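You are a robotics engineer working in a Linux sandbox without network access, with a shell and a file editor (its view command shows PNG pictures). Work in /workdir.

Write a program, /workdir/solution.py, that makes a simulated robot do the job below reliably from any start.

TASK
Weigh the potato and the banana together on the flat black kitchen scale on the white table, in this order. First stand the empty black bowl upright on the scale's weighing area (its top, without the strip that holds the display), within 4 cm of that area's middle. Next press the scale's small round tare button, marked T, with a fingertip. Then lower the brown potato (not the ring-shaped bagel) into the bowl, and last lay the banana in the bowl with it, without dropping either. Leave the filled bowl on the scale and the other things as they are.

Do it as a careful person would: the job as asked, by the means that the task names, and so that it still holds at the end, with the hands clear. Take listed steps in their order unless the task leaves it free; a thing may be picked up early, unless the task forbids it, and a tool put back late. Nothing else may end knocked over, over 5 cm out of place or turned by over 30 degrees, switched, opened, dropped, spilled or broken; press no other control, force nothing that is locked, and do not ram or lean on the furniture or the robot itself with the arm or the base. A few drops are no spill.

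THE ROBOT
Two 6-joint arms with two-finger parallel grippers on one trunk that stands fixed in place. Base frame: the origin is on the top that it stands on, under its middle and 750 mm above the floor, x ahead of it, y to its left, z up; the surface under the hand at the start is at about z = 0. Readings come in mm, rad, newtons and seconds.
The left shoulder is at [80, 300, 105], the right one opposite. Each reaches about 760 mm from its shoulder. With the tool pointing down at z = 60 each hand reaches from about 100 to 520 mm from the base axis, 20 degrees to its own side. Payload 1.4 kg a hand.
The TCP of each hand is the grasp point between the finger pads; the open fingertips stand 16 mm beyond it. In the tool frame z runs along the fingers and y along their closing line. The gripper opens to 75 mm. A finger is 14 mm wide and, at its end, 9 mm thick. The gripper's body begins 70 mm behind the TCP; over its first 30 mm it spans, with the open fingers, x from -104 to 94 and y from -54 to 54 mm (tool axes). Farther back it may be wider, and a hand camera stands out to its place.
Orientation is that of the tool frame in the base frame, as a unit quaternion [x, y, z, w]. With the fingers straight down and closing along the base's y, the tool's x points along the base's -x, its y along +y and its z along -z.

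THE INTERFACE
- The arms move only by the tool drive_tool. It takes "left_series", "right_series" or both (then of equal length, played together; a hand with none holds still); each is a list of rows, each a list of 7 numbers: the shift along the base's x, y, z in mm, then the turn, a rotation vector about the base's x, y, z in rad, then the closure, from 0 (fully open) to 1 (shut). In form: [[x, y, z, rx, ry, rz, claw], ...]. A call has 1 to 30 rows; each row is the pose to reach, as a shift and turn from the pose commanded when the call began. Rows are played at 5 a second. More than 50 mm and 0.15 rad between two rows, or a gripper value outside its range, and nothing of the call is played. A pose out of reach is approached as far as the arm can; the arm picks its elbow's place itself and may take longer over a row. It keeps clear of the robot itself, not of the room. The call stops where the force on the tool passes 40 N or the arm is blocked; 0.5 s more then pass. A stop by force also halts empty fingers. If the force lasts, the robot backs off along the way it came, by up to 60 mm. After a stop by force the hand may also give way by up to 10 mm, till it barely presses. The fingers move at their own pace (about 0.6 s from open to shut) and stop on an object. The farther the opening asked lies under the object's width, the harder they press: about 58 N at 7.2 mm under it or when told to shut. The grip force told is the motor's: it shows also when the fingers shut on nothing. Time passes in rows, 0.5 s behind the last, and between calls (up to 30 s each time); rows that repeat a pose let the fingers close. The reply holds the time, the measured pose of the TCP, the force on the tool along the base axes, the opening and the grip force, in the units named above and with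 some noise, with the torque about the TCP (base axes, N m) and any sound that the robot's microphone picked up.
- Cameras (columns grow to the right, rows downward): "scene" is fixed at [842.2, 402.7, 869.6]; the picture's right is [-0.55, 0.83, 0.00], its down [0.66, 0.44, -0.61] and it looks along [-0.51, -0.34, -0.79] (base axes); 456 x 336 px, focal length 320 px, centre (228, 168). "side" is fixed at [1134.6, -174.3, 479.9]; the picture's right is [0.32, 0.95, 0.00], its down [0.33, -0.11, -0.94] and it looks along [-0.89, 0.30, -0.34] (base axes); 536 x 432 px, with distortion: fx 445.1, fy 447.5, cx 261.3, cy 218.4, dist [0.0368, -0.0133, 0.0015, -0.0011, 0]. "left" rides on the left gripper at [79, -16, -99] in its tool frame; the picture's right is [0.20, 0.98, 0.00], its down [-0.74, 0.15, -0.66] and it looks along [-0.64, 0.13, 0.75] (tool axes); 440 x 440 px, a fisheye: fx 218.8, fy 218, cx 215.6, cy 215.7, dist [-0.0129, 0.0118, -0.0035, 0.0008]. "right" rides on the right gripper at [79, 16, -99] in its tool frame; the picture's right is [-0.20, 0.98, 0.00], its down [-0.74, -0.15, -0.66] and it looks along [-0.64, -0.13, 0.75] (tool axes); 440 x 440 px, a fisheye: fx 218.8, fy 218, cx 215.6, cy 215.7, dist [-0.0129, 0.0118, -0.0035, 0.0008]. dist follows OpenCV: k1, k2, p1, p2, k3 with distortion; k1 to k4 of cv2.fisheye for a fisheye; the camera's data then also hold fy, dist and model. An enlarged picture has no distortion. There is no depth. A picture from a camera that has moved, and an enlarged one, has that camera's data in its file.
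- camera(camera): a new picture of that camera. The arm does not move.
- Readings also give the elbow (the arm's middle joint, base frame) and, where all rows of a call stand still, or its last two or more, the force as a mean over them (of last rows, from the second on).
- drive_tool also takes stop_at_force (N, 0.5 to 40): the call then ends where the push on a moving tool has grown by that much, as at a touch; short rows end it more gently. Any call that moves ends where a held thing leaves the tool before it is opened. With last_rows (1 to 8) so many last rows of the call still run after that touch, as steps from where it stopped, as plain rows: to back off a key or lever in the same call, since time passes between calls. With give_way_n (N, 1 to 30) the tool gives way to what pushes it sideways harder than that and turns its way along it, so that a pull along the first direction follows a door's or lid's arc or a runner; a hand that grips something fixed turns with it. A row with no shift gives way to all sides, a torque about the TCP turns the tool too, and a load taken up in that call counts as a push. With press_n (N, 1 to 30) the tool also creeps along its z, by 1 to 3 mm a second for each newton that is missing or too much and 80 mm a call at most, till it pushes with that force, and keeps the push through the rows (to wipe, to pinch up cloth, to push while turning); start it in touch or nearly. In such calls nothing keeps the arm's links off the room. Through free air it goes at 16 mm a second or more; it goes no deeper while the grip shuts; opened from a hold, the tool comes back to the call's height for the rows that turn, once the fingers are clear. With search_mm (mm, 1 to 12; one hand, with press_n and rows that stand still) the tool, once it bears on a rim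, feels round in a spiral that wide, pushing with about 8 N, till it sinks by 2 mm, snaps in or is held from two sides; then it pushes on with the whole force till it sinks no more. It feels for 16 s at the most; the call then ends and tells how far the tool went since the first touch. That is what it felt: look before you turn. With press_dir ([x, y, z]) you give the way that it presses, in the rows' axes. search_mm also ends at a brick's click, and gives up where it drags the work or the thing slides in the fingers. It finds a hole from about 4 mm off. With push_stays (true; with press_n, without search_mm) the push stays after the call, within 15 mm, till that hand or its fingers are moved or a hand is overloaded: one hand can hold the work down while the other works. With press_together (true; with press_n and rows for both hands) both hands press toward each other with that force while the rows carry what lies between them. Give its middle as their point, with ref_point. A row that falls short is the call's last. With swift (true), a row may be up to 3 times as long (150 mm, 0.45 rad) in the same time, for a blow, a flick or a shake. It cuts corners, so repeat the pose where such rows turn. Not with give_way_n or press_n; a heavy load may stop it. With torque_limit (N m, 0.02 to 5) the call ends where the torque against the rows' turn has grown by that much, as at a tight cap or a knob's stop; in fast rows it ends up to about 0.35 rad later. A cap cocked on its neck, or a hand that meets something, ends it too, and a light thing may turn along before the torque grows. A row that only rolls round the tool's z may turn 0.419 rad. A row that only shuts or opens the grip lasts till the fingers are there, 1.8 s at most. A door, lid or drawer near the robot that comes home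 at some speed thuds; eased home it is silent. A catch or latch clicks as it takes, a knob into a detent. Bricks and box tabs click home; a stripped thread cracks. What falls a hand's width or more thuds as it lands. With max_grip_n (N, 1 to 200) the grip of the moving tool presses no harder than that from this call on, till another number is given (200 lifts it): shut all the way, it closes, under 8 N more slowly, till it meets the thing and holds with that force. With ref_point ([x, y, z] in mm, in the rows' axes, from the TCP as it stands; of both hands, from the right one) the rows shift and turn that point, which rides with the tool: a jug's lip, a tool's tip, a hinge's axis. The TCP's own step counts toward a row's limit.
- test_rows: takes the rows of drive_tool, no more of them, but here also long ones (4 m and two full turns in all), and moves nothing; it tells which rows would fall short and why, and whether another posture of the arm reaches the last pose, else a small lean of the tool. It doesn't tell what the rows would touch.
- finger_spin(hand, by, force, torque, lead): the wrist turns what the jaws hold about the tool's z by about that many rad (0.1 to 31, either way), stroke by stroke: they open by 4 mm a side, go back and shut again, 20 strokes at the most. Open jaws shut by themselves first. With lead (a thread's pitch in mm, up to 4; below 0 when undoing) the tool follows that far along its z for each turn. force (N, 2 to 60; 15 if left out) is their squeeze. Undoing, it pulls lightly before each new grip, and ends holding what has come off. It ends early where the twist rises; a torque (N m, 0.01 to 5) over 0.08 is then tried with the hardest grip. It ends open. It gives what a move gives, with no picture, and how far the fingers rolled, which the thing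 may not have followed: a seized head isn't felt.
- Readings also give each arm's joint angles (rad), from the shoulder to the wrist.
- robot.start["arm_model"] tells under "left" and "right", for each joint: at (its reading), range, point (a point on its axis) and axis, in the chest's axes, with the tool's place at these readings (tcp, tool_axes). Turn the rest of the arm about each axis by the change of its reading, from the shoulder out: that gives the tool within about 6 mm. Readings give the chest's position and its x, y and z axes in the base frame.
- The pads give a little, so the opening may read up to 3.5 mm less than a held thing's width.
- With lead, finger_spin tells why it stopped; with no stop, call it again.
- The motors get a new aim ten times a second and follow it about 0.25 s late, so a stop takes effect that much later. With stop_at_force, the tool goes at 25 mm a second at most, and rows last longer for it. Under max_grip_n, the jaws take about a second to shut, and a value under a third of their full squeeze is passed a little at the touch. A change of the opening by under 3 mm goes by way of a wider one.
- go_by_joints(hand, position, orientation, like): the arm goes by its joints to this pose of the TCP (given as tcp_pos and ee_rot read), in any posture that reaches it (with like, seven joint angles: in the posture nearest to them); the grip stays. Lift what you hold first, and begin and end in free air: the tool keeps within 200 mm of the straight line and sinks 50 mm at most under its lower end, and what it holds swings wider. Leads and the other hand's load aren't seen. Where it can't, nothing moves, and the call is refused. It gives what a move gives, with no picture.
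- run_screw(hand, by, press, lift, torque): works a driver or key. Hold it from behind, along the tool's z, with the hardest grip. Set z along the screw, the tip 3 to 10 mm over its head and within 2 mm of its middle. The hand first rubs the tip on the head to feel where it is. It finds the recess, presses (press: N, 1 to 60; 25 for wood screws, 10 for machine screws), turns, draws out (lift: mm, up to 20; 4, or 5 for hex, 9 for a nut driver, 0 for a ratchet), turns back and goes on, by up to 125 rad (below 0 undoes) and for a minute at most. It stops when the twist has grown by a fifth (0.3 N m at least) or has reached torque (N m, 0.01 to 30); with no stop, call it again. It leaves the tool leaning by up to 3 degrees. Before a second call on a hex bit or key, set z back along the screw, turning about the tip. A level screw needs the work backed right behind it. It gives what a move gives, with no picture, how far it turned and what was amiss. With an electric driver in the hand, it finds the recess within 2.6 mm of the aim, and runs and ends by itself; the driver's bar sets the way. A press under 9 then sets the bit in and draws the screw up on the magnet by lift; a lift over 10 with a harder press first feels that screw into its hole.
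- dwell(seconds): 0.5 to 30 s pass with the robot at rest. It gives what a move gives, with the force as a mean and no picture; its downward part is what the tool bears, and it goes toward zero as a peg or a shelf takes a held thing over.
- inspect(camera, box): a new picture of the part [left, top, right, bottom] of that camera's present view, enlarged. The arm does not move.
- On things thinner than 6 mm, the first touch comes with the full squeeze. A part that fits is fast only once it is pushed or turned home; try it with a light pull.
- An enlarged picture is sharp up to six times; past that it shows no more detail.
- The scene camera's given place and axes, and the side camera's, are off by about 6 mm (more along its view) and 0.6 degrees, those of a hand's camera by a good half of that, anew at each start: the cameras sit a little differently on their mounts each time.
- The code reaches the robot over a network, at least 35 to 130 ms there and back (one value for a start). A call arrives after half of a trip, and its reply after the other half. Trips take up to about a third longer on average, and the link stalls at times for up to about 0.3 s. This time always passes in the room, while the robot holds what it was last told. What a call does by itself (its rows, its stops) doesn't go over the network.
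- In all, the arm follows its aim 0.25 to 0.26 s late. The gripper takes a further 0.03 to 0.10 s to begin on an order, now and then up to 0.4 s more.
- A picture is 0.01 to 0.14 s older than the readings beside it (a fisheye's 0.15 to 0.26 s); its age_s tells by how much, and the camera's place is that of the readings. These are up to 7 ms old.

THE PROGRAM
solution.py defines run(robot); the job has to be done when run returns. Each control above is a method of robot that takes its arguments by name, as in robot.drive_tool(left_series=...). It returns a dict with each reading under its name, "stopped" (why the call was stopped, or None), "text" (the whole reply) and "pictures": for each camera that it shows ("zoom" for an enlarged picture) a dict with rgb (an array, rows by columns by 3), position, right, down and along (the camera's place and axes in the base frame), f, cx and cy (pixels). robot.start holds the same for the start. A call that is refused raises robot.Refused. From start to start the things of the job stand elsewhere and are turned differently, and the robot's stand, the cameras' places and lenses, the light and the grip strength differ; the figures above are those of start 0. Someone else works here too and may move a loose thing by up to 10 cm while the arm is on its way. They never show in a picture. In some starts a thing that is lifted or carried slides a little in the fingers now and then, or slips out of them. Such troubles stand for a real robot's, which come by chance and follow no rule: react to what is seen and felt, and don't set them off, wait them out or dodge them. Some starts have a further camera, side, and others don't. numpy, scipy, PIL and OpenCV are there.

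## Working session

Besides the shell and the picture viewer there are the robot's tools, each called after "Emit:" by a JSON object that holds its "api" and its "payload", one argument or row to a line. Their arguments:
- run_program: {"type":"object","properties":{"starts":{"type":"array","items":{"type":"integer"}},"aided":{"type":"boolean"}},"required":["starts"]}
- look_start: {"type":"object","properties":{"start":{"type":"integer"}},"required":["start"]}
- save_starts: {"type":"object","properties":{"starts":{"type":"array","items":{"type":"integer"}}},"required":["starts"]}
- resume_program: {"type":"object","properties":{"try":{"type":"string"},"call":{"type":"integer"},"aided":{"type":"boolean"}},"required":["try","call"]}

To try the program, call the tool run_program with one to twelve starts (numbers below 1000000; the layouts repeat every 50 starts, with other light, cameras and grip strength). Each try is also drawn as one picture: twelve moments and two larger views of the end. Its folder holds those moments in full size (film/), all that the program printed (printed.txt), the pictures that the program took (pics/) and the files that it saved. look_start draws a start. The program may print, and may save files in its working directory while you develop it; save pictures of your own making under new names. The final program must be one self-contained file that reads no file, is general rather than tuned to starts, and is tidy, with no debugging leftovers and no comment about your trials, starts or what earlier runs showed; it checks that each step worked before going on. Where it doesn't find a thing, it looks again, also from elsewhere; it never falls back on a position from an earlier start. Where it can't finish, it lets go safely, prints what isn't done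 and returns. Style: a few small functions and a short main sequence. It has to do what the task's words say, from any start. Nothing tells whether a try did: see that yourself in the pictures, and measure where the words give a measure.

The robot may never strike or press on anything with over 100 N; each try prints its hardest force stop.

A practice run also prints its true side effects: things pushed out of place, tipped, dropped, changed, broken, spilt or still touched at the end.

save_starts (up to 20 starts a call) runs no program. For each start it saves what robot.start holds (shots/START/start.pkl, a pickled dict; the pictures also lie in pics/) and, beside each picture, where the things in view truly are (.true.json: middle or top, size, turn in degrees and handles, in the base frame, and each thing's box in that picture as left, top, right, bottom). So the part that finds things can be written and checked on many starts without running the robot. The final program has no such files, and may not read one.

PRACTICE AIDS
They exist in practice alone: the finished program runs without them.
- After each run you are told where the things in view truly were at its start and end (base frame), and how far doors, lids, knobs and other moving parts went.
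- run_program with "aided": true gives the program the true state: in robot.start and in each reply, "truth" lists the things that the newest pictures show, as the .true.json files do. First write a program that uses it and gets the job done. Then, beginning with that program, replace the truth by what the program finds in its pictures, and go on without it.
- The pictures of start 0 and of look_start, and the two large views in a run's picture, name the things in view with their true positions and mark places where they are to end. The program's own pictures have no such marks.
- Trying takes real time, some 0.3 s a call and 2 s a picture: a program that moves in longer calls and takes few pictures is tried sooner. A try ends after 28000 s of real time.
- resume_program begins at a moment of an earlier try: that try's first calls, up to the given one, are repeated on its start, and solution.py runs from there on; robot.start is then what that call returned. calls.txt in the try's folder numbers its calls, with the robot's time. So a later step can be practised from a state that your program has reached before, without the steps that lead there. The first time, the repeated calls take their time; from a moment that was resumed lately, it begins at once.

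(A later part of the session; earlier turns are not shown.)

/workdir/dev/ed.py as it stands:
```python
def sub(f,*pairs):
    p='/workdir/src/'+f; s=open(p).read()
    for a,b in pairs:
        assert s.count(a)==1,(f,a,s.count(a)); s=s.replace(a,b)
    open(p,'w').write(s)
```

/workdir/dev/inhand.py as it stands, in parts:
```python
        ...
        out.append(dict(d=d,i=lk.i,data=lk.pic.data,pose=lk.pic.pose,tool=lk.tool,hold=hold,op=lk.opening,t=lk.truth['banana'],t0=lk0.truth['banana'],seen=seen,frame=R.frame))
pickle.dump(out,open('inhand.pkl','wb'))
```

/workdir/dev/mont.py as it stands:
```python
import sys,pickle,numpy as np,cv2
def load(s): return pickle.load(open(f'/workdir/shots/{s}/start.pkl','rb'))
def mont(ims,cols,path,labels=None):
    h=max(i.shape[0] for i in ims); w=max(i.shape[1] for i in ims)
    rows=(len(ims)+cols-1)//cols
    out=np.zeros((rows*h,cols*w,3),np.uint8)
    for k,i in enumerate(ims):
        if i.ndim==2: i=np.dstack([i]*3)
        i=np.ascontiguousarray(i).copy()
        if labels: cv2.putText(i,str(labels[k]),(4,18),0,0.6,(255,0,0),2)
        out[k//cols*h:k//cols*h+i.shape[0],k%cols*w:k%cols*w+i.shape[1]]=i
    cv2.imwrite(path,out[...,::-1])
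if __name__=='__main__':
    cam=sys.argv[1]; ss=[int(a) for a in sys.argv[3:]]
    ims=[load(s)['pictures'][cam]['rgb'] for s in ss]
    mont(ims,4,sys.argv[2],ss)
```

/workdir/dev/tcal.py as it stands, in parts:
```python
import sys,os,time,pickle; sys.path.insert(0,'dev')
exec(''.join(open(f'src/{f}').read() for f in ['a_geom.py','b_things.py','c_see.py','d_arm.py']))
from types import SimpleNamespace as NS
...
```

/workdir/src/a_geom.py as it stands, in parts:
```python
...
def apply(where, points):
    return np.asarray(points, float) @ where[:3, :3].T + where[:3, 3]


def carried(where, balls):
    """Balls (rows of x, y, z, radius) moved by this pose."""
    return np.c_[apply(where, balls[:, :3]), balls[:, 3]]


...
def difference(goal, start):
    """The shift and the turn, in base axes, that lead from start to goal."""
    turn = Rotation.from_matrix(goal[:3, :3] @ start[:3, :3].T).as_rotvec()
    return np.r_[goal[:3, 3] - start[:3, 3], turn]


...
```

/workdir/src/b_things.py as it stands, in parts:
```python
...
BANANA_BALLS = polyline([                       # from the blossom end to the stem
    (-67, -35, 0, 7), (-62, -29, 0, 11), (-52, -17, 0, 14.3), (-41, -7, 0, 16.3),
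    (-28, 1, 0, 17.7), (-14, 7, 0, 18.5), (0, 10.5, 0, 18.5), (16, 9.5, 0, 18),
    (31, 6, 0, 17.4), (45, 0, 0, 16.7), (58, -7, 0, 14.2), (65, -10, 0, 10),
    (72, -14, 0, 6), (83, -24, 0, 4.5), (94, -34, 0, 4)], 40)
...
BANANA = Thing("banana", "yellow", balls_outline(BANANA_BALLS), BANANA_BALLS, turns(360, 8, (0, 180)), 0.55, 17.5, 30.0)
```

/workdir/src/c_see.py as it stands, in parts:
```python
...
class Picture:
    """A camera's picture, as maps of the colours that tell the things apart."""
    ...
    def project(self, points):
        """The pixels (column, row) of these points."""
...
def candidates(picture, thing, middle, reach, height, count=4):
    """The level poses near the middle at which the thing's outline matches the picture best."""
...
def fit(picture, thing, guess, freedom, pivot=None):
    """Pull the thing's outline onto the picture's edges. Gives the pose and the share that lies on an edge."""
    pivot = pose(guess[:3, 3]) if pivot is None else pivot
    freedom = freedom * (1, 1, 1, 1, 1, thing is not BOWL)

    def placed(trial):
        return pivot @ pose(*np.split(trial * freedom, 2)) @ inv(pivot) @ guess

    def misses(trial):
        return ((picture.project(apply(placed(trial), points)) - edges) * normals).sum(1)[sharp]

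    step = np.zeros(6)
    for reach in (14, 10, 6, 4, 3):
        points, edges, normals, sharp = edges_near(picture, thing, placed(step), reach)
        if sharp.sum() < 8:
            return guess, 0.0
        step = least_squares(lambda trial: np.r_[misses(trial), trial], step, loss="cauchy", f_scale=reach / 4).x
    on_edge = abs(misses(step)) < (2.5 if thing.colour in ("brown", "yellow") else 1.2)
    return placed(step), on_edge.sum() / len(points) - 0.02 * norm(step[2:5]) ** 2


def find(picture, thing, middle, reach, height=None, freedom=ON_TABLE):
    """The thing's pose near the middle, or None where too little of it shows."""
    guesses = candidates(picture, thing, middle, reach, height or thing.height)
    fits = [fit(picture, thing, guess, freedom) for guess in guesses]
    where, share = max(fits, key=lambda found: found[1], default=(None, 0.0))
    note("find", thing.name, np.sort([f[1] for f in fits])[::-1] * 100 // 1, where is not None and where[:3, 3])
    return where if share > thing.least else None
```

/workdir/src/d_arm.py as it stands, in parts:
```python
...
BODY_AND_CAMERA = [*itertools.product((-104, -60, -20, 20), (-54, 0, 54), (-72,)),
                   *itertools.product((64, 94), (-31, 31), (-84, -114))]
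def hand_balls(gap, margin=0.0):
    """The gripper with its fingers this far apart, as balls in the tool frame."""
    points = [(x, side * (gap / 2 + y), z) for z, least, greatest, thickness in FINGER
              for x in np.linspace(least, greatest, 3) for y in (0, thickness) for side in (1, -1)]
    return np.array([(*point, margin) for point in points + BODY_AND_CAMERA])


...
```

View /workdir/view/a.png

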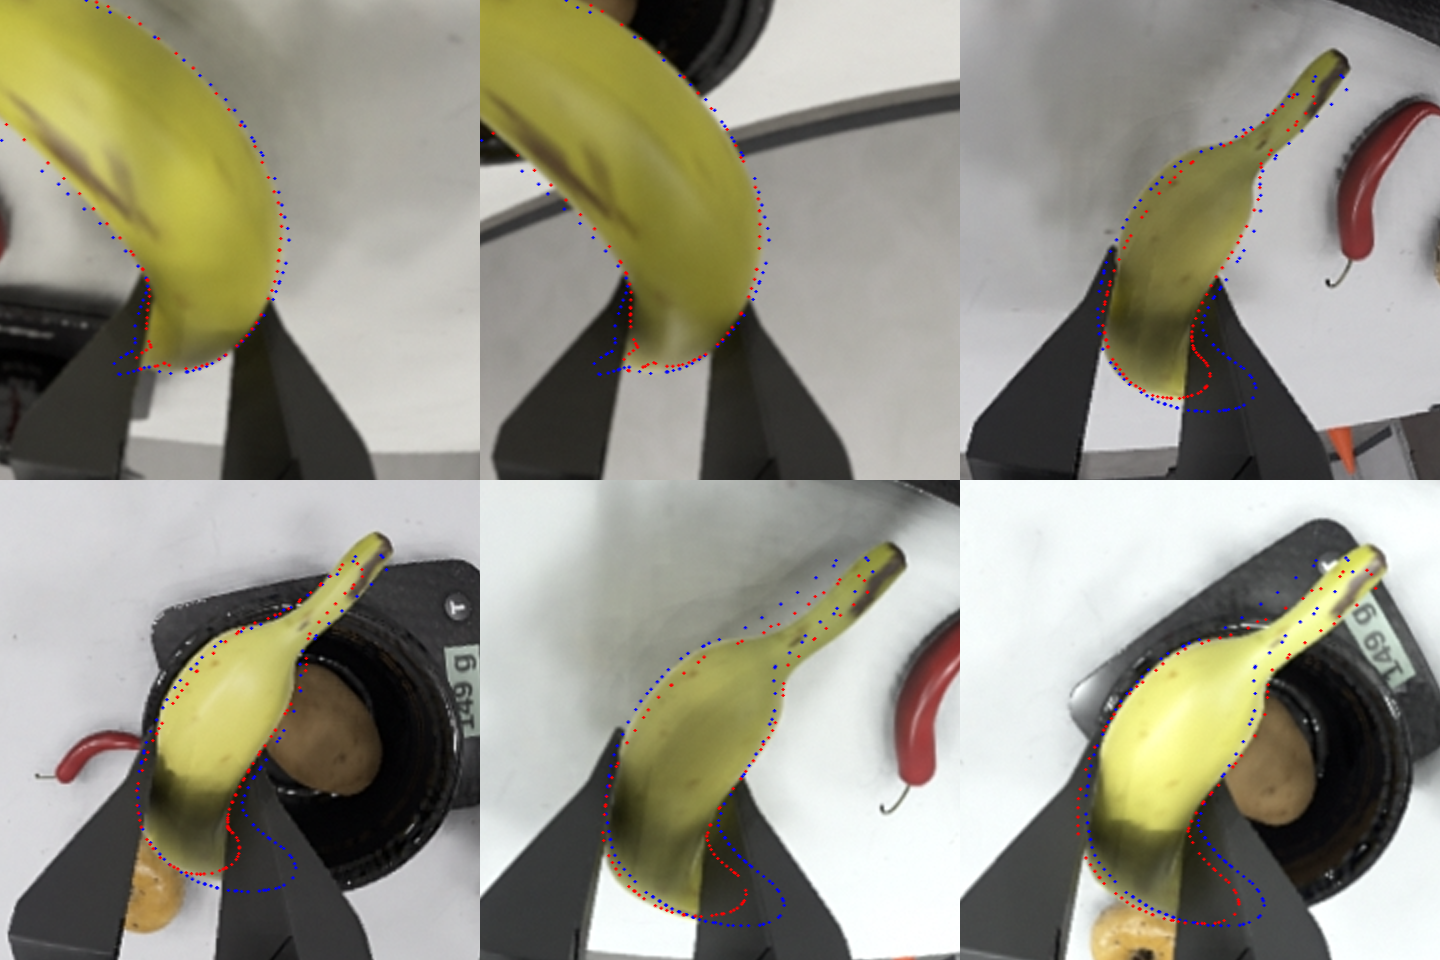

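```bash
cd /workdir/dev; cat > x3.py <<'E'
from ed import sub
sub('c_see.py',
 (''' / len(points) - 0.02 * norm(step[2:5]) ** 2
''',''' / len(points)
'''),
 ('''    guesses = candidates(picture, thing, middle, reach, height or thing.height)
    fits = [fit(picture, thing, guess, freedom) for guess in guesses]
''','''    fits = []
    for guess in candidates(picture, thing, middle, reach, height or thing.height):
        where, share = fit(picture, thing, guess, freedom)
        fits.append((where, share - 0.02 * norm((difference(where, guess) / freedom)[2:5]) ** 2))
'''))
E
python3 x3.py; cat > x2.py <<'E'
from lib import *
def hide(p,tool,gap,colour):
    pts=hand_balls(gap-2)[:-len(BODY_AND_CAMERA),:3]
    for side in (1,-1):
        px=p.project(apply(tool,pts[pts[:,1]*side>0]))
        cv2.fillConvexPoly(p.maps[colour],cv2.convexHull(px.astype(np.int32)),np.nan)
V={'loose':[6,3,6,.1,.2,.06],'mid':[2,1,2,.02,.08,.025],'stiff':[1,.7,1,.008,.05,.015]}
for o in pickle.load(open('inhand.pkl','rb')):
    p=Picture(o['data']); p.pose=o['pose']; w=o['tool']@inv(o['hold']); hide(p,o['tool'],o['op'],'yellow')
    cm=apply(inv(o['seen'])@o['frame'],o['t0']['centre'])
    def err(f):
        b=carried(f,BANANA_BALLS); e=apply(f,cm)-apply(o['frame'],o['t']['centre'])
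        return '%3.0f%3.0f%3.0f top%3.0f'%(*e,(b[:,2]+b[:,3]).max()-o['t']['top_z'])
    s=err(w)
    for k,v in V.items():
        f,sh=fit(p,BANANA,w,np.array(v),o['tool']); c=difference(inv(o['tool'])@f,inv(o['hold']))
        s+=' | %2.0f %s r%3.0f%3.0f%3.0f'%(sh*99,err(f),*np.degrees(c[3:]))
    print('%-10s'%o['d'][1:].replace('start',''),s)
E
python3 x2.py
```

```text
08_4        -0 -1  1 top  2 | 60  -1 -1 -5 top -3 r -7 -2 -3 | 54  -0 -0 -5 top -3 r -6 -2 -2 | 59   2 -0 -4 top -3 r -0 -3 -0
08_4         2  1  6 top  3 | 57   3  2  2 top  5 r -1 -3 -3 | 56   5  2  3 top  4 r -0 -2 -1 | 56   5  2  3 top  4 r -0 -2 -0
08_6        -0  2  0 top  1 | 38   1  0 -3 top -1 r  3 -1  1 | 39   0  2 -1 top -0 r  0  0  1 | 41  -0  2 -1 top  0 r  0  0  1
08_6         0 -2  3 top  5 | 38   2 -3  2 top  5 r  3  1  0 | 42   3 -3  1 top  5 r  6  1 -0 | 39   1 -4  2 top  6 r  0  1  0
08_8        -0  6 -0 top  1 | 44   4  0 -5 top -3 r  7  0  4 | 43   0  3 -1 top -0 r  0  1  2 | 38   0  3 -1 top -0 r  0  2  1
08_8        -4  4 -0 top  4 | 45   0 -0 -3 top  1 r  7  1  4 | 40  -2  1 -0 top  8 r  0  3  3 | 40  -2  1 -1 top  7 r  0  2  3
09_1        -1  1  1 top  2 | 55  -2 -1 -2 top  1 r -6 -3 -3 | 58  -2 -1 -1 top  0 r -0 -3 -2 | 57  -1 -1 -1 top -0 r -0 -3 -1
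09_1        -1  0  4 top  4 | 57  -2 -0  0 top  5 r  1 -3 -2 | 57  -2 -1  1 top  4 r  0 -2 -2 | 56  -2 -1  2 top  4 r -0 -2 -1
09_10       -1  0  1 top  2 | 57  -1  0 -3 top -1 r -5 -2 -2 | 53  -0  0 -3 top -2 r -1 -3 -1 | 55  -0  0 -2 top -2 r -0 -3 -1
09_10       -1 -2  6 top  4 | 56  -1 -2  3 top  3 r -3 -1 -4 | 57  -0 -3  4 top  3 r  0 -1 -2 | 56  -0 -3  4 top  3 r  0 -1 -2
09_14       -0  1  2 top  2 | 58  -3  0  1 top  2 r -7 -3 -2 | 57  -3  0  1 top  1 r -0 -4 -1 | 58  -2  0  1 top  1 r -0 -4 -1
09_14        1 -6  3 top  2 | 56  -0 -4  2 top  5 r -0 -4 -2 | 57  -0 -4  3 top  4 r  0 -4 -1 | 57   0 -4  3 top  4 r  0 -3 -1
09_2        -1  0  1 top  2 | 57  -1  0 -0 top  2 r -4 -2 -2 | 56  -1 -0 -0 top  1 r -0 -3 -2 | 56  -1  0 -0 top  1 r -0 -3 -1
09_2         2  0  4 top  2 | 57   0  0  3 top  4 r -2 -2 -2 | 56   1  0  3 top  3 r  0 -2 -2 | 56   2 -0  3 top  3 r  0 -1 -1
09_3         1  0  2 top  3 | 51  -2 -1 -1 top  2 r -6 -3 -2 | 55   0 -0 -1 top  1 r -0 -3 -0 | 57   1  0 -0 top  1 r -0 -3 -0
09_3        -1 -1  2 top  3 | 56  -2  0 -0 top  3 r -3 -2 -2 | 55  -1 -0  0 top  3 r -0 -1 -1 | 55  -1 -1  1 top  2 r -0 -1  0
09_9        -1  3 -0 top  1 | 50   1 -2 -4 top -2 r  7 -0  5 | 41   0 -1 -2 top -1 r  6  1  4 | 40  -0  0 -1 top -0 r  0  1  3
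09_9        -1  3  1 top  4 | 41  -3 -1  1 top  2 r  7  0  5 | 39  -3  0  1 top  3 r  8  0  3 | 41  -2  2  1 top  3 r  0  1  4
10_1        -1 -0  1 top  2 | 56  -1 -1 -3 top -1 r -8 -0 -1 | 52  -0 -1 -3 top -1 r -7 -0  0 | 58   1 -2 -2 top -1 r -0 -2  0
10_1         1  1  4 top  4 | 59   0  0 -0 top  5 r -4 -2 -3 | 59   1 -0  1 top  5 r -0 -3 -2 | 59   2 -0  2 top  4 r -0 -2 -0
10_11        1  1  1 top  1 | 56   1 -0 -5 top -3 r -4 -3 -4 | 57   2 -0 -3 top -3 r -0 -3 -2 | 57   2  0 -3 top -3 r -0 -3 -1
10_11       -2  0  2 top  3 | 68  -4  5-10 top -0 r-23 -0-13 | 70  -4  5-10 top -0 r-22  0-13 | 57  -2 -1 -2 top  1 r -0 -2 -2
10_17       -1  0  1 top  2 | 56  -2 -1 -2 top  0 r -6 -3 -3 | 52   0 -1 -1 top  0 r -4 -2 -1 | 52   1 -1 -1 top -0 r -0 -2 -0
10_17        1  4  2 top  1 | 59  -0  3 -0 top  2 r -2 -3 -4 | 58   1  3  1 top  2 r -0 -2 -3 | 54   2  3  1 top  2 r -0 -2 -2
10_18       -1 -0  1 top  2 | 59  -3 -1 -3 top -0 r -8 -3 -4 | 55  -1 -1 -2 top -0 r -6 -2 -3 | 57   0 -0 -1 top -0 r -0 -3 -1
10_18        2  2  3 top  2 | 65  -2  2 -2 top  2 r -8 -3 -8 | 57   2  2  0 top  2 r -0 -3 -4 | 54   3  2  2 top  2 r -0 -2 -1
10_28       -1 -1  1 top  2 | 60  -5 -2 -2 top  1 r-11 -2 -6 | 50  -1 -1 -1 top  1 r -3 -2 -2 | 51   0 -1 -0 top  1 r -0 -2 -1
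10_28        2  4  2 top  2 | 57  -2  5 -2 top  3 r -8 -3 -8 | 54   1  4 -0 top  3 r -0 -3 -5 | 55   1  4  1 top  2 r -0 -2 -4
10_3        -0 -0  2 top  2 | 62  -4 -2 -3 top -0 r-12 -3 -5 | 53  -1 -1 -2 top -1 r -6 -2 -1 | 55   1 -1 -1 top -1 r -0 -3 -0
10_3        -0 -1  2 top  3 | 70  -6  8-10 top  1 r-23 -0-15 | 55  -1 -0 -2 top  2 r -0 -3 -4 | 57  -1 -0 -2 top  2 r -0 -3 -3
10_8         0  1  1 top  1 | 44   5 -2 -7 top -6 r  5 -0  3 | 43   4 -1 -5 top -5 r  0  0  2 | 43   4 -1 -5 top -5 r  0  0  2
10_8         0  1  1 top  5 | 46   6 -3 -2 top  2 r 11  1  2 | 45   6 -3 -2 top  3 r 11  1  2 | 41   2 -2 -1 top  4 r  0  2  1
10_9        -1  3  1 top  1 | 46   1 -2 -3 top -2 r  7 -1  7 | 48  -0 -2 -2 top -0 r  8  0  6 | 45  -1  1  0 top  0 r  0  1  4
10_9        -4  1  0 top  7 | 46  -1 -3  1 top  3 r  5 -0  6 | 47  -1 -3  1 top  4 r  0  0  7 | 49  -1 -3  1 top  5 r  0  0  7
```

```bash
cd /workdir; ls; ls src dev; wc -l src/*; cat src/a_geom.py src/b_things.py src/c_see.py
```

```text
__pycache__
dev
pics
runs
shots
solution.py
src
src_v008
start0
view
dev:
ban.py
base.py
build.sh
ed.py
harness.py
hull.py
inhand.pkl
inhand.py
kin.py
lay.py
lay2.py
lib.py
looks.pkl
mont.py
nest.py
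nest2.py
nest3.py
pnp.py
pot.py
rep.py
rim.py
t1.py
t2.py
t3.py
t4.py
tcal.py
tcal2.py
tg.py
tplan.py
trace.py
tscene.py
x1.py
x2.py
x3.py
x4.py

src:
a_geom.py
b_things.py
c_see.py
d_arm.py
e_plan.py
f_steps.py
   80 src/a_geom.py
   73 src/b_things.py
  125 src/c_see.py
  248 src/d_arm.py
  153 src/e_plan.py
  259 src/f_steps.py
  938 total
"""Weigh a potato and a banana together in a bowl on a kitchen scale.

Lengths are in mm, poses are 4 x 4 matrices in the robot's base frame.
"""
import itertools
from collections import namedtuple
from contextlib import suppress

import cv2
import numpy as np
from numpy.linalg import inv, norm
from scipy.ndimage import map_coordinates
from scipy.optimize import least_squares, minimize
from scipy.spatial.transform import Rotation


class Trouble(Exception):
    """A step could not be done."""


# ---------------------------------------------------------------- geometry

def pose(position=(0, 0, 0), turn=(0, 0, 0)):
    """The pose with this position and this rotation vector."""
    matrix = np.eye(4)
    matrix[:3, :3] = cv2.Rodrigues(np.array(turn, float))[0]
    matrix[:3, 3] = position
    return matrix


def turned(axis, degrees):
    return pose(turn=np.eye(3)["xyz".index(axis)] * np.radians(degrees))


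def raised(where, height):
    return pose((0, 0, height)) @ where


def apply(where, points):
    return np.asarray(points, float) @ where[:3, :3].T + where[:3, 3]


def carried(where, balls):
    """Balls (rows of x, y, z, radius) moved by this pose."""
    return np.c_[apply(where, balls[:, :3]), balls[:, 3]]


def bottom(balls):
    return np.min(balls[:, 2] - balls[:, 3])


def distance(first, second):
    return norm(first[:3, 3] - second[:3, 3])


def difference(goal, start):
    """The shift and the turn, in base axes, that lead from start to goal."""
    turn = Rotation.from_matrix(goal[:3, :3] @ start[:3, :3].T).as_rotvec()
    return np.r_[goal[:3, 3] - start[:3, 3], turn]


def nudged(start, step):
    """The inverse of difference."""
    return pose(start[:3, 3] + step[:3], step[3:]) @ pose(-start[:3, 3]) @ start


def heading(vector):
    return np.degrees(np.arctan2(vector[1], vector[0]))


def circle(radius, height=0.0, count=72):
    angle = np.linspace(0, 2 * np.pi, count, endpoint=False)
    return np.c_[radius * np.cos(angle), radius * np.sin(angle), np.full(count, height)]


def polyline(corners, count):
    """Evenly spaced rows along the line through these rows."""
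    corners = np.array(corners, float)
    run = np.r_[0, np.cumsum(norm(np.diff(corners[:, :2], axis=0), axis=1))]
    return np.column_stack([np.interp(np.linspace(0, run[-1], count), run, c) for c in corners.T])


# ---------------------------------------------------------------- the things

# All in the thing's own frame: outline(eye) gives the points of its outline as
# seen from the eye and the outward direction at each; balls make up its body;
# turns are the ways it may lie. least is the share of the outline that must show,
# height that of its frame over the table, width the fingers' opening when they hold it.
Thing = namedtuple("Thing", "name colour outline balls turns least height width")

PAN_MIDDLE = np.array([-18.0, 0.0, 0.0])        # from the middle of the scale's top
DISPLAY_MIDDLE = np.array([86.0, 0.0, 0.0])
BUTTON_TOP = np.array([86.0, 55.0, 3.0])
BOWL_RADIUS = 85.5
BOWL_INSIDE = polyline([(0, -66), (52, -66), (58, -60), (61, -50), (64, -30), (69, -10), (75, 0), (85.5, 0)], 60)
BOWL_BALLS = np.c_[np.r_[circle(50, -70, 16), circle(BOWL_RADIUS, 0, 16)], np.zeros(32)]
POTATO_BALLS = np.c_[circle(1, 0, 16) * [18.5, 6.5, 0], np.full(16, 24.0)]
BANANA_BALLS = polyline([                       # from the blossom end to the stem
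    (-67, -35, 0, 7), (-62, -29, 0, 11), (-52, -17, 0, 14.3), (-41, -7, 0, 16.3),
    (-28, 1, 0, 17.7), (-14, 7, 0, 18.5), (0, 10.5, 0, 18.5), (16, 9.5, 0, 18),
    (31, 6, 0, 17.4), (45, 0, 0, 16.7), (58, -7, 0, 14.2), (65, -10, 0, 10),
    (72, -14, 0, 6), (83, -24, 0, 4.5), (94, -34, 0, 4)], 40)


def box_outline(length, width, corner, count):
    spread = np.linspace(-1, 1, count)
    rows = [(x, s * width / 2, 0, 0, s, 0) for x in spread * (length / 2 - corner) for s in (1, -1)]
    rows += [(s * length / 2, y, 0, s, 0, 0) for y in spread * (width / 2 - corner) for s in (1, -1)]
    return np.hsplit(np.array(rows), 2)


def free_edge(points, outward, eye, undercut):
    """Of a top edge, the part that is not seen against the thing's own side."""
    free = ((eye - points) * outward).sum(1) < undercut * (eye[2] - points[:, 2])
    return points[free], outward[free]


def scale_outline(eye):
    edge, outward = free_edge(*box_outline(220, 170, 24, 18), eye, 0.03)
    window, inward = box_outline(24, 60, 4, 8)
    return np.r_[edge, window + DISPLAY_MIDDLE], np.r_[outward, -inward]


def bowl_outline(eye):
    return free_edge(circle(BOWL_RADIUS, -3), circle(1), eye, 0.35)


def balls_outline(balls):
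    def outline(eye):
        sight = balls[:, :3] - eye
        reach = norm(sight, axis=1, keepdims=True)
        sight, sine = sight / reach, np.minimum(balls[:, 3:] / reach, 0.99)
        first = np.cross(sight, [0.6, 0.8, 0.01])
        first /= norm(first, axis=1, keepdims=True)
        ring = circle(1, 0, 40)[:, :, None, None]
        outward = ring[:, 0] * first + ring[:, 1] * np.cross(sight, first)
        rays = sight * np.sqrt(1 - sine ** 2) + outward * sine
        depth = (np.arcsin(sine.T) - np.arccos(np.clip(rays @ sight.T, -1, 1))) * reach.T
        seen = depth.max(-1) < 0.1
        points, outward = (eye + rays * reach * np.sqrt(1 - sine ** 2))[seen], outward[seen]
        once = np.unique(np.floor(points / 5), axis=0, return_index=True)[1]
        return points[once], outward[once]
    return outline


def turns(span, step, flips=(0,)):
    return [turned("z", yaw) @ turned("x", flip) for yaw in range(0, span, step) for flip in flips]


SCALE = Thing("scale", "not green", scale_outline, None, turns(360, 5), 0.55, 18.0, None)
BOWL = Thing("bowl", "dark", bowl_outline, BOWL_BALLS, turns(1, 1), 0.42, 70.0, 11.0)
POTATO = Thing("potato", "brown", balls_outline(POTATO_BALLS), POTATO_BALLS, turns(180, 15), 0.68, 24.0, 59.0)
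BANANA = Thing("banana", "yellow", balls_outline(BANANA_BALLS), BANANA_BALLS, turns(360, 8, (0, 180)), 0.55, 17.5, 30.0)


# ---------------------------------------------------------------- seeing

ON_TABLE = np.array([30, 30, 0.01, 1e-4, 1e-4, 0.5])    # how far a fit may shift and turn a thing
NEAR_TABLE = np.array([30, 30, 3, 0.025, 0.025, 0.5])
ANY_WAY = np.array([30, 30, 30, 0.3, 0.3, 0.3])
IN_HAND = np.array([6, 3, 6, 0.10, 0.2, 0.06])          # about the TCP, in the tool's axes


def ramp(value, zero, one):
    return np.clip((value - zero) / (one - zero), 0, 1)


class Picture:
    """A camera's picture, as maps of the colours that tell the things apart."""

    def __init__(self, data):
        self.data = data
        self.pose = np.vstack([np.column_stack([data[k] for k in ("right", "down", "along", "position")]),
                               [0, 0, 0, 1]])
        rgb = cv2.GaussianBlur(data["rgb"].astype(np.float32), (0, 0), 0.7)
        least = rgb.min(2)
        low, high = np.percentile(least, [80, 97])
        rgb /= np.median(rgb[(least >= low) & (least <= high)], axis=0) + 1
        hue, saturation, value = cv2.split(cv2.cvtColor(rgb, cv2.COLOR_RGB2HSV))
        coloured = ramp(saturation, 0.18, 0.36) * ramp(value, 0.12, 0.25)
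        self.light = rgb.mean(2)
        dark = 1.3 * (1 - np.minimum(self.light, 1))
        green = ramp(rgb[..., 1] - np.maximum(rgb[..., 0], rgb[..., 2]), 0.015, 0.05) * ramp(saturation, 0.3, 0.22)
        self.maps = {"dark": dark, "green": green, "not green": dark - 0.8 * green,
                     "brown": coloured * ramp(hue, 20, 26) * ramp(hue, 48, 43),
                     "yellow": coloured * ramp(hue, 44, 49) * ramp(hue, 85, 75)}

    def project(self, points):
        """The pixels (column, row) of these points."""
        x, y, z = np.moveaxis(apply(inv(self.pose), points), -1, 0)
        data, radius = self.data, np.hypot(x, y) + 1e-9
        if data.get("model") == "fisheye":
            angle = np.arctan2(radius, z)
            factor = angle * np.polyval([*data["dist"][::-1], 1], angle ** 2) / radius
        else:
            factor = 1 / np.maximum(z, 1e-3)
        return np.stack([data["cx"] + data["f"] * x * factor,
                         data["cy"] + data.get("fy", data["f"]) * y * factor], -1)

    def sample(self, image, pixels):
        """The image's values at these pixels; nan outside the picture."""
        values = map_coordinates(image, [pixels[..., 1], pixels[..., 0]], order=1, cval=np.nan)
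        if self.data.get("model") == "fisheye":
            values[norm(pixels - [self.data["cx"], self.data["cy"]], axis=-1) > 1.08 * self.data["f"]] = np.nan
        return values


def candidates(picture, thing, middle, reach, height, count=4):
    """The level poses near the middle at which the thing's outline matches the picture best."""
    step = 2.5
    grid = np.arange(-reach - 130, reach + 130, step)
    x, y = np.meshgrid(middle[0] + grid, middle[1] + grid)
    view = picture.sample(picture.maps[thing.colour], picture.project(np.dstack([x, y, np.full_like(x, height)])))
    view = np.nan_to_num(view, nan=0.3).astype(np.float32)
    points, outward = thing.outline(np.array([0, 0, 1e5]))
    scores = []
    for turn in thing.turns:
        kernel = np.zeros((121, 121), np.float32)
        for offset in (-7, -4, 4, 7):
            cell = np.rint(apply(turn, points + offset * outward) / step).astype(int) + 60
            np.add.at(kernel, (cell[:, 1], cell[:, 0]), -np.sign(offset) / (2 * len(points)))
        scores.append(cv2.filter2D(view, -1, kernel))
    best, which = np.max(scores, axis=0), np.argmax(scores, axis=0)
    best[np.maximum(abs(x - middle[0]), abs(y - middle[1])) > reach] = -1
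    for _ in range(count):
        cell = np.unravel_index(best.argmax(), best.shape)
        if best[cell] > 0.15:
            yield pose((x[cell], y[cell], height)) @ thing.turns[which[cell]]
        best[np.hypot(x - x[cell], y - y[cell]) < 30] = -1


def edges_near(picture, thing, where, reach):
    """For the outline's points: the strongest edge across it, the normal in pixels, and whether that edge is sharp."""
    eye = apply(inv(where), picture.pose[:3, 3])
    points, outward = thing.outline(eye)
    up = points - eye if thing.colour in ("brown", "yellow") else np.array([[0, 0, 1]])
    pixels, out, along = (picture.project(apply(where, points + offset))
                          for offset in (0, outward, np.cross(outward, up / norm(up, axis=1, keepdims=True))))
    out, along = out - pixels, along - pixels
    normal = along[:, ::-1] * [1, -1] / (norm(along, axis=1, keepdims=True) + 1e-9)
    normal *= np.sign((normal * out).sum(1, keepdims=True))
    per_mm = max(np.median(norm(along, axis=1)), 0.6) if len(points) else 1.0
    probe = pixels[:, None] + np.linspace(-reach, reach, 81)[:, None] * per_mm * normal[:, None]
    inside, outside = (picture.sample(picture.maps[thing.colour], probe + s * normal[:, None]) for s in (-1, 1))
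    fall = np.nan_to_num(inside - outside)
    return points, probe[np.arange(len(points)), fall.argmax(1)], normal / per_mm, fall.max(1) > 0.12


def fit(picture, thing, guess, freedom, pivot=None):
    """Pull the thing's outline onto the picture's edges. Gives the pose and the share that lies on an edge."""
    pivot = pose(guess[:3, 3]) if pivot is None else pivot
    freedom = freedom * (1, 1, 1, 1, 1, thing is not BOWL)

    def placed(trial):
        return pivot @ pose(*np.split(trial * freedom, 2)) @ inv(pivot) @ guess

    def misses(trial):
        return ((picture.project(apply(placed(trial), points)) - edges) * normals).sum(1)[sharp]

    step = np.zeros(6)
    for reach in (14, 10, 6, 4, 3):
        points, edges, normals, sharp = edges_near(picture, thing, placed(step), reach)
        if sharp.sum() < 8:
            return guess, 0.0
        step = least_squares(lambda trial: np.r_[misses(trial), trial], step, loss="cauchy", f_scale=reach / 4).x
    on_edge = abs(misses(step)) < (2.5 if thing.colour in ("brown", "yellow") else 1.2)
    return placed(step), on_edge.sum() / len(points)


def find(picture, thing, middle, reach, height=None, freedom=ON_TABLE):
    """The thing's pose near the middle, or None where too little of it shows."""
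    fits = []
    for guess in candidates(picture, thing, middle, reach, height or thing.height):
        where, share = fit(picture, thing, guess, freedom)
        fits.append((where, share - 0.02 * norm((difference(where, guess) / freedom)[2:5]) ** 2))
    where, share = max(fits, key=lambda found: found[1], default=(None, 0.0))
    note("find", thing.name, np.sort([f[1] for f in fits])[::-1] * 100 // 1, where is not None and where[:3, 3])
    return where if share > thing.least else None
```

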